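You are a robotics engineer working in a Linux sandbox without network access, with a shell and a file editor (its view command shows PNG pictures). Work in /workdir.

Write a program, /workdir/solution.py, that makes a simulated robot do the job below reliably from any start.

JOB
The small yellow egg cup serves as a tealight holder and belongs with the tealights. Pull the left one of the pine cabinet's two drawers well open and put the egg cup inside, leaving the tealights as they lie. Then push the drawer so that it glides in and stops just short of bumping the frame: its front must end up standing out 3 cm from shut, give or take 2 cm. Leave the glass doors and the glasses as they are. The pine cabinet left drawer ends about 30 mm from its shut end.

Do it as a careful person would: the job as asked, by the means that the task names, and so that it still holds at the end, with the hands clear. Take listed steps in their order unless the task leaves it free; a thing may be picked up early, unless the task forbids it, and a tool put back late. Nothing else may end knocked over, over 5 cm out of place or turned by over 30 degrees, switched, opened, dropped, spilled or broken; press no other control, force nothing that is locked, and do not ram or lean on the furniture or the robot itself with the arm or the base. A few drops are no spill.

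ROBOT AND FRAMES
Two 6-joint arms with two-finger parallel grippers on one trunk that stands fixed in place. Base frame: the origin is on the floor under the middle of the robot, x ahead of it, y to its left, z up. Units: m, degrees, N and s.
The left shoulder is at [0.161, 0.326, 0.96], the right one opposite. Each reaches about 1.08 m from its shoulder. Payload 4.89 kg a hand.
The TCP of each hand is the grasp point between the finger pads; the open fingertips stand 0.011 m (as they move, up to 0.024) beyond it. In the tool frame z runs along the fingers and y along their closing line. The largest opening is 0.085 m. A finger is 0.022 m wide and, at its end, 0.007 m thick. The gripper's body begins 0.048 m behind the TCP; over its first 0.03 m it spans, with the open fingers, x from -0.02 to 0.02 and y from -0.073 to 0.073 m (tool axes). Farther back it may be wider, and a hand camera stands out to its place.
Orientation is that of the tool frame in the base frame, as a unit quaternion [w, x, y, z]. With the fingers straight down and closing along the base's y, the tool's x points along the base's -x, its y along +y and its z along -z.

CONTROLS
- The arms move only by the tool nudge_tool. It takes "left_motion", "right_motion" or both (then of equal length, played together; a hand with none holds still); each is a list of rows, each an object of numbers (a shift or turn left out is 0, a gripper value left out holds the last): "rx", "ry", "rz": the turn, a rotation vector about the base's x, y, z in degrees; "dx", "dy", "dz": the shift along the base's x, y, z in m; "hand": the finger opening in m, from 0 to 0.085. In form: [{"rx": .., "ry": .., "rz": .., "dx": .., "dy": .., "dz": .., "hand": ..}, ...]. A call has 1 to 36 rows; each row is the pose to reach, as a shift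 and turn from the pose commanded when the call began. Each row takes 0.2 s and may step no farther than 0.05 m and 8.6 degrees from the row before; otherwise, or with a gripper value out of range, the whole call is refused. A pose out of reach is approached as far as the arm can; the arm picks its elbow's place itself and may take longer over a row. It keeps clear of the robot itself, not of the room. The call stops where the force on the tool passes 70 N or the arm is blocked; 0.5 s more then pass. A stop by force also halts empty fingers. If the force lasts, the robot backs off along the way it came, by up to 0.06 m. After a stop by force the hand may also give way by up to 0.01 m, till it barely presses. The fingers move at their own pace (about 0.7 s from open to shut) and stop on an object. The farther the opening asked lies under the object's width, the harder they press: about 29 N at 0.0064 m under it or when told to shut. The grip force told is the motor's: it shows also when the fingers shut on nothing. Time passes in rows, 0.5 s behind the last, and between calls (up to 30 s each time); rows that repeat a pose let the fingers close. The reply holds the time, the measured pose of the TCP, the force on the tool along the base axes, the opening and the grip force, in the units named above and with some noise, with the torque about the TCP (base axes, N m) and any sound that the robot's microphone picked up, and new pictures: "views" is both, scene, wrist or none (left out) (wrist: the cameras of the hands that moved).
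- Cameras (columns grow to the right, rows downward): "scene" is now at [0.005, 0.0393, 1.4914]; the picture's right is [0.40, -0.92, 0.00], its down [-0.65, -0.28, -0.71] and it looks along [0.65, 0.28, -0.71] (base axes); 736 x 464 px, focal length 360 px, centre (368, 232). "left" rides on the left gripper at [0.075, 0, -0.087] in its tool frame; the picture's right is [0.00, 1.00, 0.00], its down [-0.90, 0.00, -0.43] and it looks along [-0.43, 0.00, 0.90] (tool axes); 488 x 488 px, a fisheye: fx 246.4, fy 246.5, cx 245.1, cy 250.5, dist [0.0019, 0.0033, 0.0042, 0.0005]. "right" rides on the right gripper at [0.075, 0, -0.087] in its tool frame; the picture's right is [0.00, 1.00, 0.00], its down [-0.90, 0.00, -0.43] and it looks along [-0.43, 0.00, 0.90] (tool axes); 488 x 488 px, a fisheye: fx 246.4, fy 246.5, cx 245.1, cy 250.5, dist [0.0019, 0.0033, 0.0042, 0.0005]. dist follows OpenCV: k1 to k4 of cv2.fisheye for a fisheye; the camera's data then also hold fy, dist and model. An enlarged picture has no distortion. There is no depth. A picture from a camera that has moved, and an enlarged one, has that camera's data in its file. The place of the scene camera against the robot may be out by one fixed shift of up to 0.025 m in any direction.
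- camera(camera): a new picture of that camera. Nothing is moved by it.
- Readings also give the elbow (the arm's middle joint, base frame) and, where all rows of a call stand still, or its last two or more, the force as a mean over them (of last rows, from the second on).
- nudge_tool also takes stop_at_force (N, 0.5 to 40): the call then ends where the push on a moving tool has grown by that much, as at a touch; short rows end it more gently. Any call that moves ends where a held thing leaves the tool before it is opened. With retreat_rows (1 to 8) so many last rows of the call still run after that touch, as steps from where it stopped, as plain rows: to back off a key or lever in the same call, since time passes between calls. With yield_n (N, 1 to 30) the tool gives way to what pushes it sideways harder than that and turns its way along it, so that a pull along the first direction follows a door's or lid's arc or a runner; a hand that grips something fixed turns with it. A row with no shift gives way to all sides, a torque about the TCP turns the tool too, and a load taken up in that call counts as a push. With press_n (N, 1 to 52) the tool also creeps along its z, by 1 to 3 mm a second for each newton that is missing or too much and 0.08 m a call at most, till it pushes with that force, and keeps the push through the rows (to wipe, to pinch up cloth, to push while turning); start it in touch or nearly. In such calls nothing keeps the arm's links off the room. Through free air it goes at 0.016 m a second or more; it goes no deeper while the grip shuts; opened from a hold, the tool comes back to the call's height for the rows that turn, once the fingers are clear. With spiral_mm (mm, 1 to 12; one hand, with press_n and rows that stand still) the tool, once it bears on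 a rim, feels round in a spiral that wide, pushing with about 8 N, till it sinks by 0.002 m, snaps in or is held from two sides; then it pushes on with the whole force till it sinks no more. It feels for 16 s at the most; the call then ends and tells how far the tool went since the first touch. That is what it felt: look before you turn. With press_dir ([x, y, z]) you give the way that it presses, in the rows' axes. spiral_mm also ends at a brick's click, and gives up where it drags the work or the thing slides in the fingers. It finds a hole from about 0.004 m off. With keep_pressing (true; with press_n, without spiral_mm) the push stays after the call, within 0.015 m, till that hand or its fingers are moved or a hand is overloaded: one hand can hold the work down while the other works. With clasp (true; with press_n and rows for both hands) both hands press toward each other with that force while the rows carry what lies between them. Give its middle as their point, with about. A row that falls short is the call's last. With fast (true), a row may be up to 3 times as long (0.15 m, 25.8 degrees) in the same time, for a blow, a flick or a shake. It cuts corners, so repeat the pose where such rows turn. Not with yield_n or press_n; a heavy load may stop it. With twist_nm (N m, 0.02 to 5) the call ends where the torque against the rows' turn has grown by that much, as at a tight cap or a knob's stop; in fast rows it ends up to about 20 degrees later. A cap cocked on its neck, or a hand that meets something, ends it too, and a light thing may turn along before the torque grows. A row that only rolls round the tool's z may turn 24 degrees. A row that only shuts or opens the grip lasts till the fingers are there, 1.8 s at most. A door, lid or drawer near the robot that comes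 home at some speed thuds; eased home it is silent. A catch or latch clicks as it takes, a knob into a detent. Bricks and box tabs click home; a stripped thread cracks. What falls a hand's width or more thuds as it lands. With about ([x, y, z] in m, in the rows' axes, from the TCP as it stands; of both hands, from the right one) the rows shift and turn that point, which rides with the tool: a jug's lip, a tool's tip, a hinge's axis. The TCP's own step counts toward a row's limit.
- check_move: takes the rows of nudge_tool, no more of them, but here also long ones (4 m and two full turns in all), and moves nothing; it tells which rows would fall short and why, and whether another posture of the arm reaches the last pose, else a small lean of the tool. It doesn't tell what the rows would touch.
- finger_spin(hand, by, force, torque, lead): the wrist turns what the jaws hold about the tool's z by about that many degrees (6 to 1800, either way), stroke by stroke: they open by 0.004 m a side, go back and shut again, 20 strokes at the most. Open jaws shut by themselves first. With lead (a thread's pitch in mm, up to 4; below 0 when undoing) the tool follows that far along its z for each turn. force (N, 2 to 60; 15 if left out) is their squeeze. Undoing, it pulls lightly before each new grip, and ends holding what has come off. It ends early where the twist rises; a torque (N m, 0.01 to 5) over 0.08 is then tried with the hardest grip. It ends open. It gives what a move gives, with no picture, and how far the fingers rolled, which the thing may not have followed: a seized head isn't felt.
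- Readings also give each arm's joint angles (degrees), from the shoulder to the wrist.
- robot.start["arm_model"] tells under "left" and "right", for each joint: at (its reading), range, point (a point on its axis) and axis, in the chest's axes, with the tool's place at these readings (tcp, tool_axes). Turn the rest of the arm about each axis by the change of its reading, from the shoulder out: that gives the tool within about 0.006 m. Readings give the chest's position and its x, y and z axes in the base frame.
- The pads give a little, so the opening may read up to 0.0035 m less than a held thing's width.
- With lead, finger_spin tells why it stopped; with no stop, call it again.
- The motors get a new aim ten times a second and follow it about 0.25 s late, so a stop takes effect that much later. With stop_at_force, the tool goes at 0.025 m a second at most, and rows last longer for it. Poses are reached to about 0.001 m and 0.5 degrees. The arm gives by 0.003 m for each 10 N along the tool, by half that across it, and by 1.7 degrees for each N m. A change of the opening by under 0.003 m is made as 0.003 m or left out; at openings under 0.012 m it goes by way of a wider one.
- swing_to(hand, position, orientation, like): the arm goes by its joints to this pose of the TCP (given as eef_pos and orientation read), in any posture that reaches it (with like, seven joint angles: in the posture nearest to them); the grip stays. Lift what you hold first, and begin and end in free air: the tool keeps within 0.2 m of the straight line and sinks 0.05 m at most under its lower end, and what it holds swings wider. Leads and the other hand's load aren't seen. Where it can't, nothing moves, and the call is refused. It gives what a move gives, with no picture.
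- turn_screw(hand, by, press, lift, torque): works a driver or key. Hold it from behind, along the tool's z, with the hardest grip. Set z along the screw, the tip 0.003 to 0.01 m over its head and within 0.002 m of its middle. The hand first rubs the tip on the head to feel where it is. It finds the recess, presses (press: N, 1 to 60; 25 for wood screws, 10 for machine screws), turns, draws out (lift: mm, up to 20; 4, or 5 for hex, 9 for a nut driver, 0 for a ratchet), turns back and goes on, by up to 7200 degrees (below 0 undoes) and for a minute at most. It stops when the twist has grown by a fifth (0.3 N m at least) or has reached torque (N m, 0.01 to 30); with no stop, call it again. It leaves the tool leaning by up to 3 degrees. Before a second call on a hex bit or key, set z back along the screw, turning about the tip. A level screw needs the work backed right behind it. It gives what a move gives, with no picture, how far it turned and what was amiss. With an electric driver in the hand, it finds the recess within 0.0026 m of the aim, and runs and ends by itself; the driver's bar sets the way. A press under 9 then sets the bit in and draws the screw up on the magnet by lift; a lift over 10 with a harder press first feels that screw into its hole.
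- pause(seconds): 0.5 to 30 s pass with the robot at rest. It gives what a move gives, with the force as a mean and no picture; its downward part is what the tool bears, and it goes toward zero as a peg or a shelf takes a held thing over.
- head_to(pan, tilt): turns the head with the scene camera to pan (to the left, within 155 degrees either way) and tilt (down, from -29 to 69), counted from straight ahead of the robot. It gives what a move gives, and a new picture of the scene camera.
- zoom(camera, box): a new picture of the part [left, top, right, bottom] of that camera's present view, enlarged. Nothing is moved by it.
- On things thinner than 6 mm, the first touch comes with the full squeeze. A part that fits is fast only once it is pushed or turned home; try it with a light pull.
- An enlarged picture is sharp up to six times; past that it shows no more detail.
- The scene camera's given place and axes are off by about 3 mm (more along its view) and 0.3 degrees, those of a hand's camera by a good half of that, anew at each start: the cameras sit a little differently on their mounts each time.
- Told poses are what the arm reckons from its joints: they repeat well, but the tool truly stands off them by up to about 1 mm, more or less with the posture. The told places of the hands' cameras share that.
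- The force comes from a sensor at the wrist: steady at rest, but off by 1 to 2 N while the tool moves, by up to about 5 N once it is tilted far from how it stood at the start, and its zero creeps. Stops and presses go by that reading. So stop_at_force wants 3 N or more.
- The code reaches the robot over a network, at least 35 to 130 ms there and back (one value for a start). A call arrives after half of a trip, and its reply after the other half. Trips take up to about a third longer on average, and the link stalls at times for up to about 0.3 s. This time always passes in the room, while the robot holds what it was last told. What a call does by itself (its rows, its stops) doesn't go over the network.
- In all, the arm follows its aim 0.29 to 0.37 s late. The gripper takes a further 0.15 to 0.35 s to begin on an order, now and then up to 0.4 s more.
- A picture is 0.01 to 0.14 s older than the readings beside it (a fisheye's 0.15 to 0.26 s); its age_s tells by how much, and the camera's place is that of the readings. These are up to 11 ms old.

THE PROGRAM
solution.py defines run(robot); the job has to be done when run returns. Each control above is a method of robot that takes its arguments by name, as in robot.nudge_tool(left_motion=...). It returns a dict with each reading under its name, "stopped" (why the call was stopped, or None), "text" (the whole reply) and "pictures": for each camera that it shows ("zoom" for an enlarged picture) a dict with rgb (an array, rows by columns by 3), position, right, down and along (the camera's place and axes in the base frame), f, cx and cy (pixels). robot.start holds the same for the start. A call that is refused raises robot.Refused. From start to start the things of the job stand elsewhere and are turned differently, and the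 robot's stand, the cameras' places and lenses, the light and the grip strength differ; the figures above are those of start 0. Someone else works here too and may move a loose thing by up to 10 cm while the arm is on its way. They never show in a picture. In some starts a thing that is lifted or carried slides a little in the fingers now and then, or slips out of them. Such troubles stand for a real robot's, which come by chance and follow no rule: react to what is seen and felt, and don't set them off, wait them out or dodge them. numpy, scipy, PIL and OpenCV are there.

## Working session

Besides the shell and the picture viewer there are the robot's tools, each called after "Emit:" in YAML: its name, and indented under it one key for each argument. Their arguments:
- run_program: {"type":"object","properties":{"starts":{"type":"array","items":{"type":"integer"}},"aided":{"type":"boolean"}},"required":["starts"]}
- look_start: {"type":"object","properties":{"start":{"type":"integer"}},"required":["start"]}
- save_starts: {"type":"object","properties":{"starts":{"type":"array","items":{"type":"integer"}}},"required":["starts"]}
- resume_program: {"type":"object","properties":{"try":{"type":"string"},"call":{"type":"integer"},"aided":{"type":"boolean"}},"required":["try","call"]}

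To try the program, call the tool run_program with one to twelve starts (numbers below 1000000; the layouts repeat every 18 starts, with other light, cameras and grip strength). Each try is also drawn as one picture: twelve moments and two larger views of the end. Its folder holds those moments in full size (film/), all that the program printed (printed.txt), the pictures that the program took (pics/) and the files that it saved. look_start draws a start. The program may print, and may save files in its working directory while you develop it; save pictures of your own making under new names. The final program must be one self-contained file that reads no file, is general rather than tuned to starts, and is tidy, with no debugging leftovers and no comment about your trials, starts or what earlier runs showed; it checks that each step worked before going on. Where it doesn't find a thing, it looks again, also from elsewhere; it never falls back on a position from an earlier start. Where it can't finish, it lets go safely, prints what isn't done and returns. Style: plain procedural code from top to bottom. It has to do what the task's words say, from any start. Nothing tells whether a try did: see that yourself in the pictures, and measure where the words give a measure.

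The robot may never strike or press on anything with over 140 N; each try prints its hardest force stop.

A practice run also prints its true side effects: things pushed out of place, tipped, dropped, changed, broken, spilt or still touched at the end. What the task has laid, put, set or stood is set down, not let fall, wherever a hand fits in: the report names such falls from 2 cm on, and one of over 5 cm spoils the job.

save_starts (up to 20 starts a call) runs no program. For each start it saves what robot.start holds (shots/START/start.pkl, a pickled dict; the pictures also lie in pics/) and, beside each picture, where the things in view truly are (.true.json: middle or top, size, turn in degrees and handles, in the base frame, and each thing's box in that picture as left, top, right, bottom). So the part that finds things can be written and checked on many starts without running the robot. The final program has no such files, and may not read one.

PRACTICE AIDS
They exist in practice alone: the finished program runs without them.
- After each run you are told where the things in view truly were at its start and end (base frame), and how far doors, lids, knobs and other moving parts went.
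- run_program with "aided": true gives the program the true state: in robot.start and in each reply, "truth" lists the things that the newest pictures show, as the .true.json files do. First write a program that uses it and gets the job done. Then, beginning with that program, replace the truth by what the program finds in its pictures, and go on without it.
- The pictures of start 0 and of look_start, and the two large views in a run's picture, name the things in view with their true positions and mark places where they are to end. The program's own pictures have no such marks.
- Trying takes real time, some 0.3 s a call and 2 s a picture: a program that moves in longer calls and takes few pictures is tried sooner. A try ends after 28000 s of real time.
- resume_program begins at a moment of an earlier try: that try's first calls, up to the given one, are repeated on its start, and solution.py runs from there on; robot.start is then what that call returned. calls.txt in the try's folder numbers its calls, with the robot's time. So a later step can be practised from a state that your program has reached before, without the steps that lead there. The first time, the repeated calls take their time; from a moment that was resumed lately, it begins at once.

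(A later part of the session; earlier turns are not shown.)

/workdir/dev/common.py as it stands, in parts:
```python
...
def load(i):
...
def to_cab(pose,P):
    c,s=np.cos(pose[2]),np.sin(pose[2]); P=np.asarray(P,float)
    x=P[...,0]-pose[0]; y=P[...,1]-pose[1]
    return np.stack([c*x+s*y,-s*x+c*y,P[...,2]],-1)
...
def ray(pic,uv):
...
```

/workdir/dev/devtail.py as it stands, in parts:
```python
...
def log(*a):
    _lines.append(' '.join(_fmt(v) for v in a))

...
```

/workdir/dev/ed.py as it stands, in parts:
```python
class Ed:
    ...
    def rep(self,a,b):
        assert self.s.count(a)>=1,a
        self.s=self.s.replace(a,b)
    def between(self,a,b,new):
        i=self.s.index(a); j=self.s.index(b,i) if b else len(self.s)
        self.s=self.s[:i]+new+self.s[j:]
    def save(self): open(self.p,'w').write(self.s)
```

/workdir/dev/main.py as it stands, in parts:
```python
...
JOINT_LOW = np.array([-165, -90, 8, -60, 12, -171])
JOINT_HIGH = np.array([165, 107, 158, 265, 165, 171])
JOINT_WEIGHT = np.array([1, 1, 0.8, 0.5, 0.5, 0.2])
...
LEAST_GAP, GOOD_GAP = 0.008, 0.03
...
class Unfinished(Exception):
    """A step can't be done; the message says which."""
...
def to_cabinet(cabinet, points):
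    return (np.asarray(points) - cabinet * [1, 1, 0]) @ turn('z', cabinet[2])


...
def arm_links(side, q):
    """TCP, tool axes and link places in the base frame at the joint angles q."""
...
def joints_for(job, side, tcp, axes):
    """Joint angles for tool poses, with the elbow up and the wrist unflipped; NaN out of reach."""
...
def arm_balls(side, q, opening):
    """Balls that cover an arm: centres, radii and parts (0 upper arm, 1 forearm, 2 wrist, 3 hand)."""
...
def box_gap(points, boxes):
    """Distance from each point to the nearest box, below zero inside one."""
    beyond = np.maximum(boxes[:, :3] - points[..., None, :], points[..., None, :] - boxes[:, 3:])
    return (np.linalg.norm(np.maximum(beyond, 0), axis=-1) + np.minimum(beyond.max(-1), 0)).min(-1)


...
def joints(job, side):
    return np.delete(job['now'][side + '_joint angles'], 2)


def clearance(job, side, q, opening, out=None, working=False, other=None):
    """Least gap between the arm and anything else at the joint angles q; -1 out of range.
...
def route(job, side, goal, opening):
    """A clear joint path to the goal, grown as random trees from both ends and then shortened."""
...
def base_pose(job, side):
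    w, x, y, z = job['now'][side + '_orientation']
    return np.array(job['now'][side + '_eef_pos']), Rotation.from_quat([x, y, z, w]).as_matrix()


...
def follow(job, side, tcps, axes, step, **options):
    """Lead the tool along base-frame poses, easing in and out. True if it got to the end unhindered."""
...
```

View /workdir/runs/013_start24/film.png

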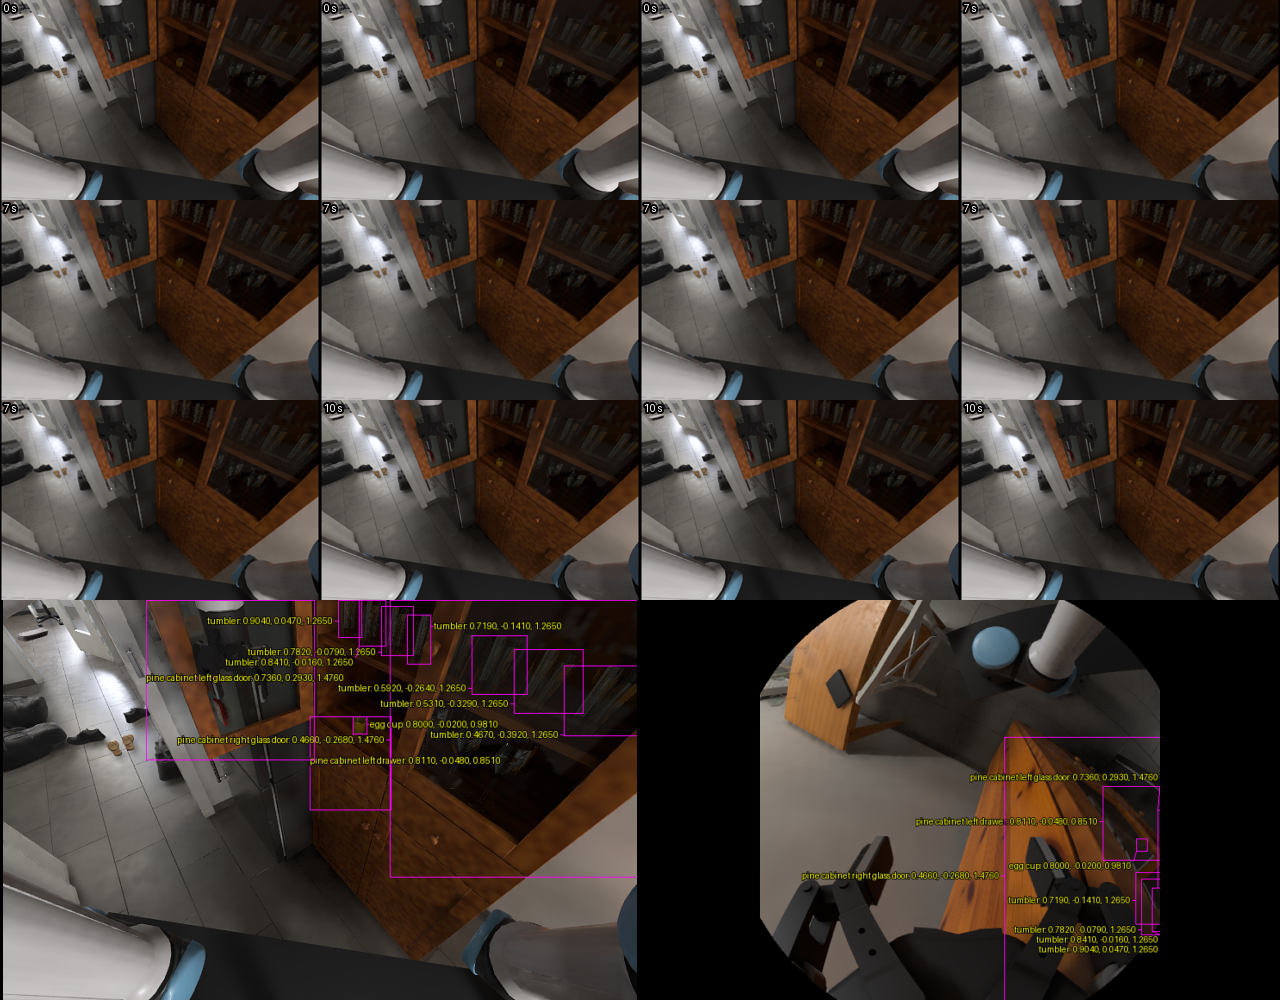

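```bash
cd /workdir && cat > dev/t24.py <<'EOF'
import sys, pickle, numpy as np
sys.path.insert(0,'dev')
import main as M
M.log=lambda *a:None
np.set_printoptions(precision=3, suppress=True, linewidth=200)
d=pickle.load(open('runs/013_start24/data.pkl','rb'))
for n,name,kw,r in d: print(n,name,r['right_joint angles'],r['right_eef_pos'], r['right_elbow'])
print(d[1][3]['text'][:1500])
job={'now':d[0][3],'out':0.0,'cup':None,'cabinet':np.array([0.7415,0.0221,-44.42])}
true=np.array([0.811-0.0995*np.cos(np.radians(45)),-0.048+0.0995*np.sin(np.radians(45)),-45])
print('true',true)
p=M.route(job,'right',M.FOLDED,0.085)
g=M.clearance(job,'right',p,0.085)
jt=dict(job,cabinet=true)
gt=M.clearance(jt,'right',p,0.085)
for q,a,b in list(zip(p,g,gt))[::4]: print(q,round(a,4),round(b,4),M.arm_links('right',q)[0])
for n,name,kw,r in d:
    q=np.delete(r['right_joint angles'],2)
    c,rad,part=M.arm_balls('right',q,0.085)
    gg=M.box_gap(M.to_cabinet(true,c),M.CABINET_BOXES)-rad
    i=gg.argmin(); print(n,q,gg[i],i,part[i],M.to_cabinet(true,c[i]))
EOF
python3 dev/t24.py; ls runs | grep -E "start(6|24)$"
```

```text
0 start [-53.0, -2.5, 0.0, 90.2, 87.7, 90.0, -53.0] [0.4521, -0.7172, 1.1588] [0.054, -0.401, 1.385]
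1 nudge_tool [-39.5, -18.5, 0.0, 56.7, 44.5, 99.8, -21.8] [0.2988, -0.4974, 1.4447] [-0.0399, -0.329, 1.363]
2 nudge_tool [-39.0, -18.6, 0.0, 55.4, 43.4, 100.3, -20.7] [0.2926, -0.4924, 1.4514] [-0.0412, -0.3289, 1.3629]
3 nudge_tool [-38.9, -18.8, 0.0, 54.3, 42.7, 100.4, -20.1] [0.2876, -0.4882, 1.4573] [-0.0422, -0.329, 1.3622]
time_s: 6.6
left_eef_pos: [0.5067, 0.2377, 1.2146]
left_orientation: [0.001, -0.001, 1.0, -0.001]
left_wrist_force: [-0.7, -0.7, 0.3]
left_wrist_torque: [0.1, -0.07, -0.02]
left_grip_width: 0.0853
left_grasp_force: 0.1
left_joint angles: [6.0, -3.0, 0.0, 82.4, 79.5, 89.9, 6.0]
left_elbow: [0.037, 0.415, 1.384]
right_eef_pos: [0.2988, -0.4974, 1.4447]
right_orientation: [0.003, 0.157, 0.982, -0.101]
right_wrist_force: [0.6, -0.7, 0.1]
right_wrist_torque: [0.11, 0.07, -0.03]
right_grip_width: 0.0853
right_grasp_force: 0.0
right_joint angles: [-39.5, -18.5, 0.0, 56.7, 44.5, 99.8, -21.8]
right_elbow: [-0.0399, -0.329, 1.363]
right joints allow a turn about the tool's z of: [190.0, -150.0]
the right wrist leant on something, up to 53 N
chest position: [-0.0001, -0.0004, 0.9599]
chest axes: [[1.0, 0.0, 0.0003], [0.0, 1.0, 0.0003], [-0.0003, -0.0003, 1.0]]
head pan, tilt: [8.0, 48.3]
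stops so far: 1
stopped in row 18 (right hand): the arm was blocked; the commanded pose is now the measured one
true [  0.741   0.022 -45.   ]
[-53.   -2.5  90.2  87.7  90.  -53. ] -0.0386 -0.0471 [ 0.452 -0.717  1.158]
[-49.058  -4.83   86.931  82.817  91.693 -48.154] -0.0139 -0.0221 [ 0.454 -0.681  1.197]
[-47.617  -6.915  81.943  76.599  93.086 -43.861] 0.013 0.0048 [ 0.442 -0.659  1.244]
[-46.177  -9.001  76.955  70.38   94.48  -39.568] 0.0225 0.0209 [ 0.425 -0.634  1.29 ]
[-44.737 -11.087  71.968  64.162  95.873 -35.275] 0.0144 0.0121 [ 0.403 -0.606  1.333]
[-43.296 -13.172  66.98   57.944  97.266 -30.982] 0.0059 0.004 [ 0.376 -0.576  1.373]
[-41.856 -15.258  61.992  51.726  98.659 -26.689] -0.0002 -0.0016 [ 0.344 -0.544  1.409]
[-40.415 -17.343  57.004  45.508 100.052 -22.396] -0.0037 -0.0045 [ 0.308 -0.51   1.441]
[-35.985 -18.966  55.316  42.295 100.115 -19.24 ] -0.0145 -0.0157 [ 0.29  -0.474  1.451]
[-30.212 -19.851  56.677  42.34   99.377 -17.681] -0.0152 -0.0204 [ 0.292 -0.446  1.445]
[-24.456 -20.713  58.093  42.457  98.628 -16.17 ] -0.0075 -0.0131 [ 0.29  -0.417  1.44 ]
[-18.701 -21.574  59.51   42.573  97.879 -14.659] 0.0092 0.0024 [ 0.285 -0.39   1.434]
[-12.96  -22.417  60.97   42.746  97.121 -13.186] 0.0263 0.0218 [ 0.278 -0.363  1.427]
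[ -7.224 -23.254  62.446  42.937  96.36  -11.727] 0.0367 0.0303 [ 0.267 -0.338  1.421]
[ -1.489 -24.09   63.921  43.129  95.599 -10.267] 0.0559 0.0491 [ 0.254 -0.315  1.414]
[  4.247 -24.927  65.396  43.321  94.838  -8.807] 0.0773 0.0716 [ 0.238 -0.293  1.408]
[  9.983 -25.763  66.872  43.512  94.077  -7.347] 0.0774 0.0774 [ 0.22  -0.273  1.401]
[ 15.719 -26.6    68.347  43.704  93.315  -5.887] 0.0775 0.0775 [ 0.2   -0.256  1.394]
[ 21.455 -27.436  69.822  43.895  92.554  -4.427] 0.0776 0.0776 [ 0.178 -0.241  1.388]
[ 27.191 -28.273  71.298  44.087  91.793  -2.967] 0.0776 0.0776 [ 0.154 -0.23   1.381]
[ 32.927 -29.11   72.773  44.279  91.032  -1.507] 0.0777 0.0777 [ 0.129 -0.221  1.374]
[ 38.598 -29.843  74.504  44.791  90.217  -0.259] 0.0667 0.0667 [ 0.106 -0.213  1.366]
0 [-53.   -2.5  90.2  87.7  90.  -53. ] -0.047145995950963734 48 3.0 [ 0.357 -0.766  1.209]
1 [-39.5 -18.5  56.7  44.5  99.8 -21.8] -0.006205995853460891 43 3.0 [ 0.023 -0.639  1.695]
2 [-39.  -18.6  55.4  43.4 100.3 -20.7] -0.007102066780999963 43 3.0 [ 0.013 -0.638  1.701]
3 [-38.9 -18.8  54.3  42.7 100.4 -20.1] -0.0065013941068728515 43 3.0 [ 0.004 -0.638  1.707]
009_start6
013_start24
```

```bash
cd /workdir && cat dev/common.py | head -60; cat dev/t_plan.py | head -60; ls shots | sort -n | tr '\n' ' '
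```

```text
import pickle, json, numpy as np, cv2
from PIL import Image
def load(i):
    s=pickle.load(open(f'/workdir/shots/{i}/start.pkl','rb'))
    th={}
    for c in ['scene','left','right']:
        for t in json.load(open(f'/workdir/shots/{i}/pics/000_{c}.true.json'))['things']:
            th.setdefault(t['name'],t)
    d=th['pine cabinet left drawer']
    yaw=np.arctan2(-d['axis'][1],-d['axis'][0])
    h=np.array(d['handles'][0])
    o=h[:2]+0.022*np.array([np.cos(yaw),np.sin(yaw)])
    return s,th,np.array([o[0],o[1],yaw])
def to_base(pose,P):
    c,s=np.cos(pose[2]),np.sin(pose[2]); P=np.asarray(P,float)
    return np.stack([pose[0]+c*P[...,0]-s*P[...,1],pose[1]+s*P[...,0]+c*P[...,1],P[...,2]],-1)
def to_cab(pose,P):
    c,s=np.cos(pose[2]),np.sin(pose[2]); P=np.asarray(P,float)
    x=P[...,0]-pose[0]; y=P[...,1]-pose[1]
    return np.stack([c*x+s*y,-s*x+c*y,P[...,2]],-1)
def project(pic,P):
    d=np.asarray(P,float)-np.asarray(pic['position'])
    x=d@np.asarray(pic['right']); y=d@np.asarray(pic['down']); z=d@np.asarray(pic['along'])
    if pic.get('model')=='fisheye':
        r=np.hypot(x,y)+1e-12; t=np.arctan2(r,z); k=pic['dist']
        td=t*(1+k[0]*t**2+k[1]*t**4+k[2]*t**6+k[3]*t**8)
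        return np.stack([pic['cx']+pic['f']*td*x/r,pic['cy']+pic['fy']*td*y/r],-1)
    z=np.maximum(z,1e-6)
    return np.stack([pic['cx']+pic['f']*x/z,pic['cy']+pic['f']*y/z],-1)
def ray(pic,uv):
    uv=np.asarray(uv,float)
    x=(uv[...,0]-pic['cx'])/pic['f']; y=(uv[...,1]-pic['cy'])/pic.get('fy',pic['f'])
    if pic.get('model')=='fisheye':
        td=np.hypot(x,y)+1e-12; t=td.copy(); k=pic['dist']
        for _ in range(8): t=td/(1+k[0]*t**2+k[1]*t**4+k[2]*t**6+k[3]*t**8)
        v=np.stack([np.sin(t)*x/td,np.sin(t)*y/td,np.cos(t)],-1)
    else:
        v=np.stack([x,y,np.ones_like(x)],-1); v/=np.linalg.norm(v,axis=-1,keepdims=True)
    return v@np.array([pic['right'],pic['down'],pic['along']])
def loadpic(path):
    p=json.load(open(path[:-4]+'.json')); p['rgb']=np.array(Image.open(path).convert('RGB'))
    for k in ['position','right','down','along']: p[k]=np.array(p[k])
    return p
def warp(pic,P):
    uv=project(pic,P).astype(np.float32)
    return cv2.remap(pic['rgb'],uv[...,0],uv[...,1],cv2.INTER_CUBIC)
import common, sys, time, numpy as np
import main as m
m.log=lambda *a: print('   ',*[np.round(v,3) if isinstance(v,(float,np.ndarray)) else v for v in a])
tl=np.array([[.067,y,.833] for y in (.128,.066,.006,-.056,-.118)]+[[.13,y,.833] for y in (.125,.061,-.003)])
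for i in map(int,sys.argv[1:]):
    s,th,pose=common.load(i); s=dict(s); t=time.time()
    job={'now':s,'cabinet':np.array([pose[0],pose[1],np.degrees(pose[2])]),'out':0.}
    print(i)
    while job['out']<.2: side,ax,job['out']=m.plan_pull(job,m.WELL_OPEN)
    s['right_joint angles']=np.insert(m.FOLDED,2,0)
    cup=m.to_cabinet(job['cabinet'],th['egg cup']['centre']); cup[2]=.96
    p=m.plan_carry(job,'left',cup,m.drawer_spots(job,tl-[job['out'],0,0]))
    if p is None or p['gap']<.012:
        p=m.plan_carry(job,'left',cup,m.shelf_spots())
        p=m.plan_carry(job,'left',p['foot'],m.drawer_spots(job,tl-[job['out'],0,0]))
    m.plan_push(job); print('    t',round(time.time()-t,1))
0 1 2 3 4 5 6 7 8 9 10 11 12 13 14 15 16 17 18 19 20 21 22 23 24 25 26 27 28 29 30 31 32 33 34 35 36 37 38 39 40 41 42 43 44 45 46 47 48 49 50 51 54 62 68 72 80 86 
```

View /workdir/shots/24/pics/000_right.png

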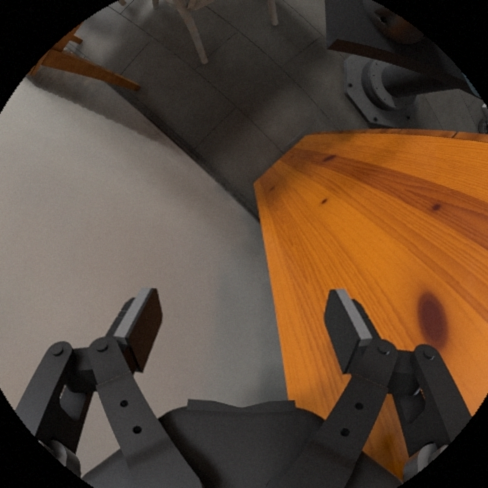

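```bash
cd /workdir/dev && cat > t_wall.py <<'EOF'
import common, numpy as np, glob, os
import main as M
M.log=lambda *a:None
np.set_printoptions(precision=3, suppress=True, linewidth=200)
s,th,pose=common.load(24)
pic=s['pictures']['right']
for uv in [(110,88),(160,130),(200,166),(250,213),(254,183),(306,135)]:
    r=common.ray(pic,uv); p=np.array(pic['position']); P=p-r*p[2]/r[2]
    print(uv,common.to_cab(pose,P))
for i in sorted(map(int,os.listdir('/workdir/shots'))):
    s,th,pose=common.load(i)
    job={'now':s,'cabinet':np.array([pose[0],pose[1],np.degrees(pose[2])]),'out':0.,'cup':None}
    row=[]
    for side in ('left','right'):
        q=M.joints(job,side)
        g=M.clearance(job,side,q[None],0.085)[0]
        c,rad,part=M.arm_balls(side,q,0.085)
        cc=M.to_cabinet(job['cabinet'],c)
        per=np.array([(M.box_gap(cc,b[None])-rad).min() for b in M.CABINET_BOXES])
        per2=np.array([(M.box_gap(c[4:],b[None])-rad[4:]).min() for b in M.ROBOT_BOXES])
        row.append(f'{side[0]} {g:6.3f} cab{per.argmin()} {per.min():6.3f} rob{per2.argmin()} {per2.min():6.3f}')
    if min(float(r.split()[1]) for r in row)<0.03: print(i,i%18,job['cabinet'],*row)
EOF
python3 t_wall.py
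```

```text
(110, 88) [ 0.521 -1.536  0.   ]
(160, 130) [ 0.515 -1.14   0.   ]
(200, 166) [ 0.514 -0.855  0.   ]
(250, 213) [ 0.513 -0.497  0.   ]
(254, 183) [ 0.386 -0.597  0.   ]
(306, 135) [ 0.024 -0.597  0.   ]
0 0 [ 0.51  0.44 -0.  ] l  0.014 cab9  0.014 rob2  0.043 r  0.055 cab2  0.055 rob2  0.100
6 6 [  0.743   0.021 -45.   ] l  0.078 cab9  0.104 rob0  0.106 r  0.016 cab2  0.016 rob0  0.106
8 8 [ 0.56  0.49 -0.  ] l  0.024 cab9  0.024 rob0  0.106 r  0.078 cab2  0.117 rob0  0.106
18 0 [ 0.51  0.44 -0.  ] l  0.023 cab9  0.023 rob2  0.052 r  0.058 cab2  0.058 rob0  0.106
24 6 [  0.743   0.021 -45.   ] l  0.078 cab9  0.120 rob0  0.106 r -0.045 cab8 -0.045 rob0  0.106
29 11 [  0.778  -0.015 -45.   ] l  0.078 cab9  0.131 rob0  0.106 r  0.003 cab2  0.003 rob0  0.106
42 6 [  0.743   0.021 -45.   ] l  0.078 cab9  0.234 rob0  0.106 r  0.008 cab2  0.008 rob0  0.106
49 13 [  0.778  -0.015 -45.   ] l  0.078 cab9  0.190 rob0  0.106 r  0.004 cab2  0.004 rob0  0.106
68 14 [ 0.51  0.49 -0.  ] l  0.028 cab9  0.028 rob2  0.099 r  0.070 cab2  0.070 rob0  0.106
86 14 [ 0.51  0.49 -0.  ] l  0.013 cab9  0.013 rob0  0.106 r  0.073 cab2  0.073 rob0  0.106
```

Emit:
save_starts:
  starts: [60,78,96,114,132,150,168,186,65,83,101,119,137,67,85,103,121,139,90,108]

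```text
shots/60: start.pkl, pics/000_scene.true.json, pics/000_right.true.json, pics/000_left.true.json
shots/78: start.pkl, pics/000_scene.true.json, pics/000_right.true.json, pics/000_left.true.json
shots/96: start.pkl, pics/000_scene.true.json, pics/000_right.true.json, pics/000_left.true.json
shots/114: start.pkl, pics/000_scene.true.json, pics/000_right.true.json, pics/000_left.true.json
shots/132: start.pkl, pics/000_scene.true.json, pics/000_right.true.json, pics/000_left.true.json
shots/150: start.pkl, pics/000_scene.true.json, pics/000_right.true.json, pics/000_left.true.json
shots/168: start.pkl, pics/000_scene.true.json, pics/000_right.true.json, pics/000_left.true.json
shots/186: start.pkl, pics/000_scene.true.json, pics/000_right.true.json, pics/000_left.true.json
shots/65: start.pkl, pics/000_scene.true.json, pics/000_right.true.json, pics/000_left.true.json
shots/83: start.pkl, pics/000_scene.true.json, pics/000_right.true.json, pics/000_left.true.json
shots/101: start.pkl, pics/000_scene.true.json, pics/000_right.true.json, pics/000_left.true.json
shots/119: start.pkl, pics/000_scene.true.json, pics/000_right.true.json, pics/000_left.true.json
shots/137: start.pkl, pics/000_scene.true.json, pics/000_right.true.json, pics/000_left.true.json
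shots/67: start.pkl, pics/000_scene.true.json, pics/000_right.true.json, pics/000_left.true.json
shots/85: start.pkl, pics/000_scene.true.json, pics/000_right.true.json, pics/000_left.true.json
shots/103: start.pkl, pics/000_scene.true.json, pics/000_right.true.json, pics/000_left.true.json
shots/121: start.pkl, pics/000_scene.true.json, pics/000_right.true.json, pics/000_left.true.json
shots/139: start.pkl, pics/000_scene.true.json, pics/000_right.true.json, pics/000_left.true.json
shots/90: start.pkl, pics/000_scene.true.json, pics/000_right.true.json, pics/000_left.true.json
shots/108: start.pkl, pics/000_scene.true.json, pics/000_right.true.json, pics/000_left.true.json
```

```bash
cd /workdir && cat dev/ed.py; nproc
```

```text
class Ed:
    def __init__(self,p='/workdir/dev/main.py'): self.p=p; self.s=open(p).read()
    def rep(self,a,b):
        assert self.s.count(a)>=1,a
        self.s=self.s.replace(a,b)
    def between(self,a,b,new):
        i=self.s.index(a); j=self.s.index(b,i) if b else len(self.s)
        self.s=self.s[:i]+new+self.s[j:]
    def save(self): open(self.p,'w').write(self.s)
2
```

```bash
cd /workdir/dev && cat > e1.py <<'EOF'
from ed import Ed
e=Ed()
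e.between("CABINET_BOXES = np.array([","DRAWER_BOXES",'''CABINET_BOXES = np.array([
    [0.022, -0.6, 0.0, 0.39, 0.2, 0.96],         # carcass up to the bottom shelf
    [0.0, -0.6, 0.0, 0.39, 0.2, 0.787],          # lower doors
    [0.0, -0.6, 0.0, 0.39, -0.2, 2.1],           # right drawer and right glass door
    [-0.03, -0.245, 1.285, 0.0, -0.215, 1.315],  # their knobs
    [-0.03, -0.415, 0.853, 0.0, -0.385, 0.883],
    [0.02, -0.3, 0.96, 0.39, -0.187, 1.2],       # wine glasses
    [0.0, 0.175, 0.95, 0.39, 0.2, 2.1],          # left side
    [0.035, -0.2, 1.198, 0.39, 0.2, 2.1],        # upper shelves
    [0.36, -0.6, 0.0, 0.39, 0.2, 2.1],           # back
    [-0.4, 0.176, 0.948, 0.0, 0.23, 2.1],        # open glass door
    [-0.3, 0.23, 0.0, 0.5, 0.9, 2.1],            # fridge
    [0.49, -2.0, 0.0, 0.7, 0.9, 2.1]])           # the room's wall
''')
e.save()
EOF
python3 e1.py; python3 t_wall.py | tail -n +7
```

```text
0 0 [ 0.51  0.44 -0.  ] l  0.014 cab9  0.014 rob2  0.043 r  0.055 cab2  0.055 rob2  0.100
6 6 [  0.743   0.021 -45.   ] l  0.078 cab9  0.104 rob0  0.106 r  0.016 cab2  0.016 rob0  0.106
8 8 [ 0.56  0.49 -0.  ] l  0.024 cab9  0.024 rob0  0.106 r  0.078 cab2  0.117 rob0  0.106
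18 0 [ 0.51  0.44 -0.  ] l  0.023 cab9  0.023 rob2  0.052 r  0.058 cab2  0.058 rob0  0.106
29 11 [  0.778  -0.015 -45.   ] l  0.078 cab9  0.131 rob0  0.106 r  0.003 cab2  0.003 rob0  0.106
42 6 [  0.743   0.021 -45.   ] l  0.078 cab9  0.234 rob0  0.106 r  0.008 cab2  0.008 rob0  0.106
49 13 [  0.778  -0.015 -45.   ] l  0.078 cab9  0.190 rob0  0.106 r  0.004 cab2  0.004 rob0  0.106
68 14 [ 0.51  0.49 -0.  ] l  0.028 cab9  0.028 rob2  0.099 r  0.070 cab2  0.070 rob0  0.106
78 6 [  0.743   0.021 -45.   ] l  0.078 cab9  0.124 rob0  0.106 r  0.010 cab2  0.010 rob0  0.106
85 13 [  0.778  -0.015 -45.   ] l  0.078 cab9  0.252 rob0  0.106 r  0.007 cab2  0.007 rob0  0.106
86 14 [ 0.51  0.49 -0.  ] l  0.013 cab9  0.013 rob0  0.106 r  0.073 cab2  0.073 rob0  0.106
96 6 [  0.743   0.021 -45.   ] l  0.078 cab9  0.182 rob0  0.106 r  0.010 cab2  0.010 rob0  0.106
103 13 [  0.778  -0.015 -45.   ] l  0.078 cab9  0.189 rob0  0.106 r  0.004 cab2  0.004 rob0  0.106
108 0 [ 0.51  0.44 -0.  ] l  0.014 cab9  0.014 rob2  0.075 r  0.058 cab2  0.058 rob0  0.106
114 6 [  0.743   0.021 -45.   ] l  0.078 cab9  0.117 rob0  0.106 r  0.013 cab2  0.013 rob0  0.106
121 13 [  0.778  -0.015 -45.   ] l  0.026 cab9  0.026 rob0  0.106 r  0.059 cab2  0.059 rob0  0.106
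132 6 [  0.743   0.021 -45.   ] l  0.078 cab9  0.118 rob0  0.106 r  0.008 cab2  0.008 rob0  0.106
150 6 [  0.743   0.021 -45.   ] l  0.078 cab9  0.117 rob0  0.106 r  0.017 cab2  0.017 rob0  0.106
168 6 [  0.743   0.021 -45.   ] l  0.078 cab9  0.124 rob0  0.106 r  0.013 cab2  0.013 rob0  0.106
186 6 [  0.743   0.021 -45.   ] l  0.078 cab9  0.116 rob0  0.106 r  0.012 cab2  0.012 rob0  0.106
```

```bash
cd /workdir/dev && cat > e2.py <<'EOF'
from ed import Ed
e=Ed()
e.between("def route(job","# ---------------------------------------------------------------- moving",'''def route(job, side, goal, slope):
    """A clear joint path to the goal, grown as random trees from both ends and then shortened.

    From the gap at either end, the gap asked of it grows by the slope for each degree.
    """
    opening, random = job['now'][side + '_grip_width'], job['random']
    ends = np.clip([joints(job, side), goal], JOINT_LOW, JOINT_HIGH)
    end_gaps = clearance(job, side, ends, opening)

    def distance(a, b):
        return np.linalg.norm((a - b) * JOINT_WEIGHT, axis=-1)

    def line(a, b):
        return np.linspace(a, b, int(distance(a, b) / 1.5) + 2)

    def clear_run(a, b):
        q = line(a, b)
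        away = distance(q[:, None], ends)
        needed = np.minimum(np.maximum(end_gaps, 0.002) + slope * away, end_gaps + 0.004 * away) - 0.002
        clear = clearance(job, side, q, opening) >= np.minimum(needed.min(-1), GOOD_GAP)
        return q[:max(1, np.cumprod(clear).sum())], clear.all()

    trees = [[[ends[0]]], [[ends[1]]]]
    halves, joined = [[ends[0]], [ends[1]]], clear_run(*ends)[1]
    for count in range(int(0.75 / slope)):
        if joined:
            break
        aim = np.clip(random.uniform(ends.min(0) - 50, ends.max(0) + 50), JOINT_LOW, JOINT_HIGH)
        for k in (count % 2, 1 - count % 2):
            branch = trees[k][distance(np.array([b[-1] for b in trees[k]]), aim).argmin()]
            run, joined = clear_run(branch[-1], aim)
            aim = run[-1] if joined else run[int(0.7 * (len(run) - 1))]
            halves[k] = branch + [aim]
            trees[k].append(halves[k])
    if not joined:
        return None
    corners = halves[0] + halves[1][::-1]
    path = np.concatenate([line(a, b) for a, b in zip(corners, corners[1:])])
    for _ in range(60):
        i, j = np.sort(random.integers(len(path), size=2))
        run, clear = clear_run(path[i], path[j])
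        if clear and len(run) <= j - i + 1:
            path = np.concatenate([path[:i], run, path[j + 1:]])
    return path


''')
e.between("def travel(job","def take_turn",'''def travel(job, side, goal):
    """Bring an empty hand to the joint angles goal, round all obstacles. Where it is hindered it draws back."""
    for slope in (0.002, 0.001, 0.0005, 0.0003):
        if np.abs(joints(job, side) - goal).max() < 1:
            return
        path = route(job, side, goal, slope)
        log('route', side, slope, None if path is None else len(path))
        if path is None:
            continue
        if follow(job, side, *arm_links(side, path)[:2], 0.04):
            return
        reached = np.abs(path - joints(job, side)).sum(-1).argmin()
        if job['now']['stopped'] and reached > 0:
            follow(job, side, *arm_links(side, path[reached::-1][:12])[:2], 0.02)
    raise Unfinished(f'the {side} arm finds no clear way')


''')
e.rep("'out': 0.0, 'cup': None}","'out': 0.0, 'cup': None, 'random': np.random.default_rng(0)}")
e.save()
EOF
python3 e2.py
cat > fake.py <<'EOF'
"""Ideal-robot dry run of the planning part on saved starts."""
import common, sys, time, os, numpy as np
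import main as m
from scipy.spatial.transform import Rotation as R
np.set_printoptions(precision=3, suppress=True, linewidth=200)
TL=np.array([[.067,y,.817] for y in (.128,.066,.006,-.056,-.118)]+[[.13,y,.817] for y in (.125,.061,-.003)])
class Fake:
    class Refused(Exception): pass
    def __init__(s,i,cup=None):
        st,th,pose=common.load(i); s.start=st; s.now={k:v for k,v in st.items() if k!='pictures'}; s.now['stopped']=None
        s.true=np.array([pose[0],pose[1],np.degrees(pose[2])]); s.cup=m.to_cabinet(s.true,th['egg cup']['centre']); s.cup[2]=.96
        if cup is not None: s.cup=np.array([*cup,.96])
        s.held=None; s.trace=[]; s.calls=0; s.rows=0
    def nudge_tool(s,**kw):
        side='left' if 'left_motion' in kw else 'right'; rows=kw[side+'_motion']; s.calls+=1; s.rows+=len(rows)
        now=dict(s.now); job={'now':now,'cabinet':np.zeros(3)}
        tcp,ax=m.base_pose(job,side)
        if 'hand' in rows[0]:
            w=rows[0]['hand']; c=m.to_cabinet(s.true,tcp)
            if w<.035 and np.linalg.norm(c-s.cup-[0,0,.03])<.03: w=.044; s.held=s.cup-c
            elif w==0 and abs(c[1])<.02 and abs(c[2]-.868)<.015 and np.linalg.norm(c-m.KNOB+[s.job['out'],0,0])<.02: w=.028
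            elif s.held is not None: s.cup=c+s.held; s.cup[2]=.96 if s.cup[2]>.9 else .817; s.held=None
            now[side+'_grip_width']=w
        else:
            T=np.array([tcp+[r['dx'],r['dy'],r['dz']] for r in rows]); A=R.from_rotvec([[r['rx'],r['ry'],r['rz']] for r in rows],degrees=True).as_matrix()@ax
            q=m.joints_for(job,side,T,A)
            if np.isnan(q).any(): raise s.Refused()
            s.trace.append((side,q,s.in_travel,dict(s.job,cabinet=s.true,now=dict(now))))
            now[side+'_eef_pos']=T[-1]; x,y,z,w=R.from_matrix(A[-1]).as_quat(); now[side+'_orientation']=[w,x,y,z]; now[side+'_joint angles']=np.insert(q[-1],2,0)
        s.now=now; return now
def dry(i,cup=None,see=False,verbose=False):
    f=Fake(i,cup); logs=[]; f.in_travel=False
    m.log=lambda *a: logs.append(a)
    if not hasattr(m,'_o'): m._o=dict(m.__dict__)
    def find_cabinet(job):
        f.job=job
        if see: m._o['find_cabinet'](job)
        else: job['cabinet']=f.true.copy(); job['views']=[]
        f.est=job['cabinet'].copy()
        m.fine_cabinet=lambda v,c:c
    m.fine_cabinet=m._o['fine_cabinet']
    def see_cup(job,pic,feet): job['cup']=f.cup.copy(); return True
    def travel(*a):
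        f.in_travel=True
        try: m._o['travel'](*a)
        finally: f.in_travel=False
    m.find_cabinet=find_cabinet; m.see_cup=see_cup; m.picture=lambda *a:None; m.measure_drawer=lambda *a:None; m.travel=travel
    m.find_tealights=lambda job,pic:TL-[job['out'],0,0]
    t=time.time(); m.run(f); t=time.time()-t
    f.logs=logs; f.t=t
    return f
if __name__=='__main__':
    ids=list(map(int,sys.argv[1:])) or sorted(map(int,os.listdir('/workdir/shots')))
    for i in ids:
        f=dry(i,see=True)
        gs=[]
        for side,q,tr,job in f.trace:
            if tr: gs.append(m.clearance(job,side,q,job['now'][side+'_grip_width']))
        g0=gs[0]
        print(i,'err',np.round((f.est-f.true)*[1000,1000,1],1),'first %.3f->%.3f'%(g0[0],g0.min()),'min',np.round(min(g.min() for g in gs),3),'rows<15mm',sum((g<.015).sum() for g in gs),
              'fails',[f"{a[1][0]}{a[2]}" for a in f.logs if a[0]=='route' and a[3] is None],'rows',f.rows,'t %.0f'%f.t,'out %.3f'%f.job['out'],flush=True)
EOF
timeout 550 python3 fake.py 24 29 42 49 78 85 86 96 103 108 132 0 8 14 1 2 3 9 10
```

```text
24 err [-1.1  0.7  0.6] first 0.067->0.037 min 0.031 rows<15mm 0 fails [] rows 295 t 6 out 0.030
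29 err [-2.1 -2.4  0.2] first 0.005->0.005 min 0.005 rows<15mm 2 fails [] rows 282 t 6 out 0.030
42 err [-4.1 -2.9  0.5] first 0.011->0.011 min 0.011 rows<15mm 1 fails [] rows 263 t 6 out 0.030
49 err [-2.5  2.7  0.3] first 0.007->0.007 min 0.007 rows<15mm 2 fails [] rows 303 t 10 out 0.030
78 err [-1.1  1.6  0.3] first 0.012->0.012 min 0.012 rows<15mm 1 fails [] rows 253 t 6 out 0.030
85 err [1.8 0.6 0.2] first 0.009->0.009 min 0.009 rows<15mm 2 fails [] rows 304 t 9 out 0.030
86 err [ 1.1 -3.3  0.3] first 0.015->0.015 min 0.015 rows<15mm 0 fails ['r0.002', 'r0.001', 'r0.0005'] rows 522 t 57 out 0.030
96 err [-4.1  0.7  0.1] first 0.012->0.012 min 0.012 rows<15mm 1 fails [] rows 246 t 6 out 0.030
103 err [-2.1  2.7  0.3] first 0.006->0.006 min 0.006 rows<15mm 2 fails [] rows 303 t 9 out 0.030
108 err [-0.1 -0.4  0.3] first 0.016->0.016 min 0.016 rows<15mm 0 fails ['r0.002'] rows 551 t 23 out 0.030
132 err [-2.  -1.4  0.4] first 0.010->0.010 min 0.01 rows<15mm 1 fails [] rows 271 t 5 out 0.030
0 err [-1.6 -1.4  0.2] first 0.018->0.018 min 0.018 rows<15mm 0 fails ['r0.002', 'r0.001'] rows 552 t 27 out 0.030
8 err [-1.6 -2.9  0.4] first 0.026->0.026 min 0.017 rows<15mm 0 fails ['r0.002'] rows 463 t 20 out 0.030
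14 err [ 0.5  1.  -0.1] first 0.055->0.055 min 0.018 rows<15mm 0 fails ['r0.002', 'r0.001'] rows 513 t 32 out 0.030
1 err [-1.5 -0.5  0.2] first 0.060->0.060 min 0.03 rows<15mm 0 fails [] rows 310 t 9 out 0.030
2 err [ 1.  -3.5  0.1] first 0.061->0.061 min 0.027 rows<15mm 0 fails [] rows 315 t 9 out 0.030
3 err [2.  3.2 0.4] first 0.055->0.055 min 0.029 rows<15mm 0 fails [] rows 452 t 10 out 0.030
9 err [-0.5  0.1  0.2] first 0.060->0.060 min 0.027 rows<15mm 0 fails [] rows 313 t 9 out 0.030
10 err [-1.3 -1.   0.2] first 0.061->0.061 min 0.027 rows<15mm 0 fails [] rows 323 t 9 out 0.030
```

```bash
cd /workdir/dev && cat > t_r.py <<'EOF'
import fake, sys, numpy as np, main as m, time
orig=m.route
def route(job,side,goal,slope):
    t=time.time(); p=orig(job,side,goal,slope); op=job['now'][side+'_grip_width']
    e=np.array([m.joints(job,side),goal])
    print(side,slope,e[0],e[1],m.clearance(job,side,e,op),'out %.3f'%job['out'],None if p is None else (len(p),m.clearance(job,side,p,op).min().round(3)),'%.1fs'%(time.time()-t))
    return p
m.route=route
for i in map(int,sys.argv[1:]): print(i); fake.dry(i,see=True)
EOF
python3 t_r.py 86 0
```

```text
86
left 0.002 [-37.9 -10.9  81.8  70.9  90.  -37.9] [ 40. -30.  75.  45.  90.   0.] [0.009 0.064] out 0.000 (56, np.float64(0.009)) 0.2s
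right 0.002 [39.2  6.9 68.9 75.8 90.  39.2] [  65.703   68.861   31.851  131.9    120.122 -117.713] [0.076 0.027] out 0.000 (61, np.float64(0.027)) 0.4s
right 0.002 [  69.484   64.945   39.32   133.484  122.025 -113.897] [ 57.202  57.885  74.358 193.829  80.906  73.943] [0.027 0.026] out 0.062 (50, np.float64(0.026)) 3.7s
right 0.002 [ 67.971  53.898  83.454 199.327  90.401  79.043] [ 40. -30.  75.  45.  90.   0.] [0.021 0.068] out 0.205 None 5.5s
right 0.001 [ 67.971  53.898  83.454 199.327  90.401  79.043] [ 40. -30.  75.  45.  90.   0.] [0.021 0.068] out 0.205 None 11.2s
right 0.0005 [ 67.971  53.898  83.454 199.327  90.401  79.043] [ 40. -30.  75.  45.  90.   0.] [0.021 0.068] out 0.205 None 21.6s
right 0.0003 [ 67.971  53.898  83.454 199.327  90.401  79.043] [ 40. -30.  75.  45.  90.   0.] [0.021 0.068] out 0.205 (89, np.float64(0.021)) 4.6s
left 0.002 [ 40. -30.  75.  45.  90.  -0.] [-70.409 -41.927 138.788  92.188  65.413  78.884] [0.068 0.032] out 0.205 (86, np.float64(0.03)) 0.4s
left 0.002 [-70.409 -41.927 138.788  92.188  65.413  78.884] [-34.417   1.146 142.257 195.912  70.455 165.607] [0.032 0.032] out 0.205 (56, np.float64(0.03)) 0.8s
left 0.002 [-35.344 -10.365 153.023 194.961  69.72  165.005] [-36.17  -17.483 138.723 150.814  70.368 149.373] [0.028 0.033] out 0.205 (20, np.float64(0.028)) 0.1s
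left 0.002 [-39.822 -26.536 139.924 127.16   57.501 114.522] [ 40. -30.  75.  45.  90.   0.] [0.046 0.068] out 0.205 (74, np.float64(0.03)) 0.4s
right 0.002 [ 40. -30.  75.  45.  90.   0.] [  73.3     40.673   79.905  143.898  114.365 -108.073] [0.068 0.024] out 0.205 (68, np.float64(0.024)) 0.5s
0
left 0.002 [-46.8 -26.1  92.9  66.8  90.  -46.8] [ 40. -30.  75.  45.  90.   0.] [0.012 0.064] out 0.000 (61, np.float64(0.012)) 0.2s
right 0.002 [43.5 11.3 70.5 81.7 90.  43.6] [  64.515   61.486   66.715  186.697  119.565 -110.628] [0.055 0.032] out 0.000 (59, np.float64(0.032)) 0.4s
right 0.002 [  67.455   60.13    69.561  187.258  122.06  -108.815] [ 55.923  49.855  77.741 175.74   84.748  66.43 ] [0.032 0.026] out 0.041 (32, np.float64(0.026)) 0.2s
right 0.002 [ 68.173  44.791  88.116 181.148  93.894  74.588] [ 40. -30.  75.  45.  90.   0.] [0.024 0.068] out 0.205 None 4.9s
right 0.001 [ 68.173  44.791  88.116 181.148  93.894  74.588] [ 40. -30.  75.  45.  90.   0.] [0.024 0.068] out 0.205 None 9.6s
right 0.0005 [ 68.173  44.791  88.116 181.148  93.894  74.588] [ 40. -30.  75.  45.  90.   0.] [0.024 0.068] out 0.205 (78, np.float64(0.024)) 1.5s
left 0.002 [ 40. -30.  75.  45.  90.   0.] [ -15.658  -47.773  147.399  123.919   96.089 -166.775] [0.068 0.032] out 0.205 (66, np.float64(0.032)) 0.3s
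left 0.002 [ -15.658  -47.773  147.399  123.919   96.089 -166.775] [  -2.259    0.744  137.384  185.791  107.37  -164.783] [0.032 0.032] out 0.205 (41, np.float64(0.031)) 0.2s
left 0.002 [  -4.973   -5.211  143.709  185.651  109.052 -163.155] [-28.382 -18.558 139.917 153.04   74.28  156.299] [0.028 0.033] out 0.205 (54, np.float64(0.028)) 0.2s
left 0.002 [-31.665 -27.57  141.664 132.586  59.74  123.57 ] [ 40. -30.  75.  45.  90.   0.] [0.047 0.068] out 0.205 (71, np.float64(0.035)) 0.3s
right 0.002 [ 40. -30.  75.  45.  90.   0.] [  75.617   38.109   89.773  153.429  124.903 -107.244] [0.068 0.031] out 0.205 (70, np.float64(0.031)) 0.4s
```

```bash
cd /workdir/dev && cat > e3.py <<'EOF'
from ed import Ed
e=Ed()
e.between("def route(job",'    opening, random','''def route(job, side, goal, berth):
    """A joint path to the goal that keeps the berth from everything, or gains it soon after a tighter end.

    It is grown as random trees from both ends and then shortened. None if there is none.
    """
''')
e.rep("needed = np.minimum(np.maximum(end_gaps, 0.002) + slope * away, end_gaps + 0.004 * away) - 0.002",
      "needed = np.minimum(np.maximum(end_gaps, 0.002) + berth * away / 15, end_gaps + 0.004 * away) - 0.002")
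e.rep("np.minimum(needed.min(-1), GOOD_GAP)","np.minimum(needed.min(-1), berth)")
e.rep("range(int(0.75 / slope))","range(int(12 / berth))")
e.between("def travel(job","def take_turn",'''def travel(job, side, goal):
    """Bring an empty hand to the joint angles goal, round all obstacles. Where it is hindered it draws back."""
    if np.abs(joints(job, side) - goal).max() < 1:
        return
    hindered = 0
    for berth in (GOOD_GAP, 0.022, 0.016, 0.012, LEAST_GAP):
        path = route(job, side, goal, berth) if hindered < 2 else None
        log('route', side, berth, None if path is None else len(path))
        if path is None:
            continue
        if follow(job, side, *arm_links(side, path)[:2], 0.02 + 0.02 * berth / GOOD_GAP):
            return
        hindered += 1
        reached = np.abs(path - joints(job, side)).sum(-1).argmin()
        if reached > 0:
            follow(job, side, *arm_links(side, path[reached::-1][:12])[:2], 0.02)
    raise Unfinished(f'the {side} arm finds no clear way')


''')
e.save()
EOF
python3 e3.py; (timeout 570 python3 fake.py 0 8 14 18 26 32 36 44 50 54 62 68 72 80 86 90 108 > /tmp/a.txt &  timeout 570 python3 fake.py 6 24 42 60 78 96 114 132 150 168 186 11 29 47 65 83 101 119 137 13 31 49 67 85 103 121 139 > /tmp/b.txt; wait); cat /tmp/a.txt /tmp/b.txt
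```

```text
0 err [-1.6 -1.4  0.2] first 0.018->0.018 min 0.018 rows<15mm 0 fails ['r0.03'] rows 556 t 17 out 0.030
8 err [-1.6 -2.9  0.4] first 0.026->0.026 min 0.017 rows<15mm 0 fails ['r0.03'] rows 459 t 14 out 0.030
14 err [ 0.5  1.  -0.1] first 0.055->0.055 min 0.018 rows<15mm 0 fails ['r0.03'] rows 523 t 28 out 0.030
18 err [ 1.4 -1.   0.2] first 0.025->0.025 min 0.021 rows<15mm 0 fails ['r0.03'] rows 551 t 22 out 0.030
26 err [-2.  -2.   0.2] first 0.078->0.064 min 0.016 rows<15mm 0 fails ['r0.03'] rows 445 t 16 out 0.030
32 err [ 2.9 -1.4  0. ] first 0.051->0.051 min 0.021 rows<15mm 0 fails ['r0.03'] rows 519 t 28 out 0.030
36 err [0.5 1.4 0. ] first 0.068->0.064 min 0.023 rows<15mm 0 fails ['r0.03'] rows 556 t 22 out 0.030
44 err [-2.6  0.   0.3] first 0.032->0.032 min 0.015 rows<15mm 1 fails ['r0.03'] rows 457 t 18 out 0.030
50 err [1.1 0.4 0.1] first 0.043->0.043 min 0.02 rows<15mm 0 fails ['r0.03'] rows 521 t 31 out 0.030
54 err [ 1.4 -1.6  0.1] first 0.067->0.064 min 0.021 rows<15mm 0 fails ['r0.03', 'r0.03'] rows 556 t 24 out 0.030
62 err [ 1.4 -0.8  0.2] first 0.040->0.040 min -0.016 rows<15mm 5 fails ['r0.03'] rows 431 t 19 out 0.030
68 err [ 1.1 -5.4  0.3] first 0.030->0.030 min 0.015 rows<15mm 1 fails ['r0.03'] rows 542 t 26 out 0.030
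72 err [2.3 0.5 0.3] first 0.049->0.049 min 0.021 rows<15mm 0 fails ['r0.03'] rows 552 t 20 out 0.030
80 err [ 4.1  3.4 -0.2] first 0.033->0.033 min 0.018 rows<15mm 0 fails ['r0.03', 'l0.03'] rows 397 t 20 out 0.030
86 err [ 1.1 -3.3  0.3] first 0.015->0.015 min 0.015 rows<15mm 0 fails ['r0.03'] rows 538 t 27 out 0.030
90 err [-0.7 -4.1  0.2] first 0.068->0.064 min 0.024 rows<15mm 0 fails ['r0.03'] rows 564 t 22 out 0.030
108 err [-0.1 -0.4  0.3] first 0.016->0.016 min 0.016 rows<15mm 0 fails ['r0.03'] rows 562 t 20 out 0.030
6 err [-4.1  2.2  0.3] first 0.018->0.018 min 0.018 rows<15mm 0 fails [] rows 258 t 7 out 0.030
24 err [-1.1  0.7  0.6] first 0.067->0.037 min 0.031 rows<15mm 0 fails [] rows 295 t 7 out 0.030
42 err [-4.1 -2.9  0.5] first 0.011->0.011 min 0.011 rows<15mm 1 fails [] rows 263 t 6 out 0.030
60 err [-2.6  2.2  0.5] first 0.066->0.040 min 0.03 rows<15mm 0 fails [] rows 287 t 8 out 0.030
78 err [-1.1  1.6  0.3] first 0.012->0.012 min 0.012 rows<15mm 1 fails [] rows 253 t 6 out 0.030
96 err [-4.1  0.7  0.1] first 0.012->0.012 min 0.012 rows<15mm 1 fails [] rows 246 t 6 out 0.030
114 err [ 0.4 -1.4  0.2] first 0.015->0.015 min 0.015 rows<15mm 0 fails [] rows 269 t 6 out 0.030
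132 err [-2.  -1.4  0.4] first 0.010->0.010 min 0.01 rows<15mm 1 fails [] rows 271 t 6 out 0.030
150 err [-0.2  2.2  0.3] first 0.019->0.019 min 0.019 rows<15mm 0 fails [] rows 258 t 7 out 0.030
168 err [ 0.4 -1.4  0.3] first 0.015->0.015 min 0.015 rows<15mm 1 fails [] rows 263 t 6 out 0.030
186 err [-1.7  0.1  0.3] first 0.015->0.015 min 0.015 rows<15mm 1 fails [] rows 267 t 6 out 0.030
11 err [-0.6  4.5  0.3] first 0.066->0.061 min 0.03 rows<15mm 0 fails [] rows 263 t 6 out 0.030
29 err [-2.1 -2.4  0.2] first 0.005->0.005 min 0.005 rows<15mm 2 fails [] rows 282 t 7 out 0.030
47 err [-2.1 -2.4  0.3] first 0.060->0.060 min 0.029 rows<15mm 0 fails [] rows 272 t 7 out 0.030
65 err [-1.  -0.   0.1] first 0.062->0.061 min 0.031 rows<15mm 0 fails [] rows 272 t 7 out 0.030
83 err [-2.1  0.6  0.3] first 0.066->0.061 min 0.03 rows<15mm 0 fails [] rows 266 t 6 out 0.030
101 err [ 0.  -0.3  0.3] first 0.064->0.061 min 0.03 rows<15mm 0 fails [] rows 267 t 6 out 0.030
119 err [2.  3.  0.1] first 0.061->0.061 min 0.028 rows<15mm 0 fails [] rows 266 t 6 out 0.030
137 err [-2.1  3.6  0.7] first 0.060->0.060 min 0.031 rows<15mm 0 fails [] rows 260 t 6 out 0.030
13 err [-2.5  6.6  0.9] first 0.064->0.061 min 0.031 rows<15mm 0 fails [] rows 304 t 10 out 0.030
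31 err [-2.1  1.1  0.3] first 0.058->0.058 min 0.03 rows<15mm 0 fails [] rows 301 t 11 out 0.030
49 err [-2.5  2.7  0.3] first 0.007->0.007 min 0.007 rows<15mm 2 fails [] rows 303 t 11 out 0.030
67 err [-1.5 -0.   0.3] first 0.064->0.061 min 0.031 rows<15mm 0 fails [] rows 306 t 11 out 0.030
85 err [1.8 0.6 0.2] first 0.009->0.009 min 0.009 rows<15mm 2 fails [] rows 304 t 11 out 0.030
103 err [-2.1  2.7  0.3] first 0.006->0.006 min 0.006 rows<15mm 2 fails [] rows 303 t 11 out 0.030
121 err [-0.7  5.7  0.7] first 0.061->0.061 min 0.03 rows<15mm 0 fails [] rows 304 t 11 out 0.030
139 err [1.5 1.2 0.1] first 0.062->0.061 min 0.029 rows<15mm 0 fails [] rows 304 t 10 out 0.030
```

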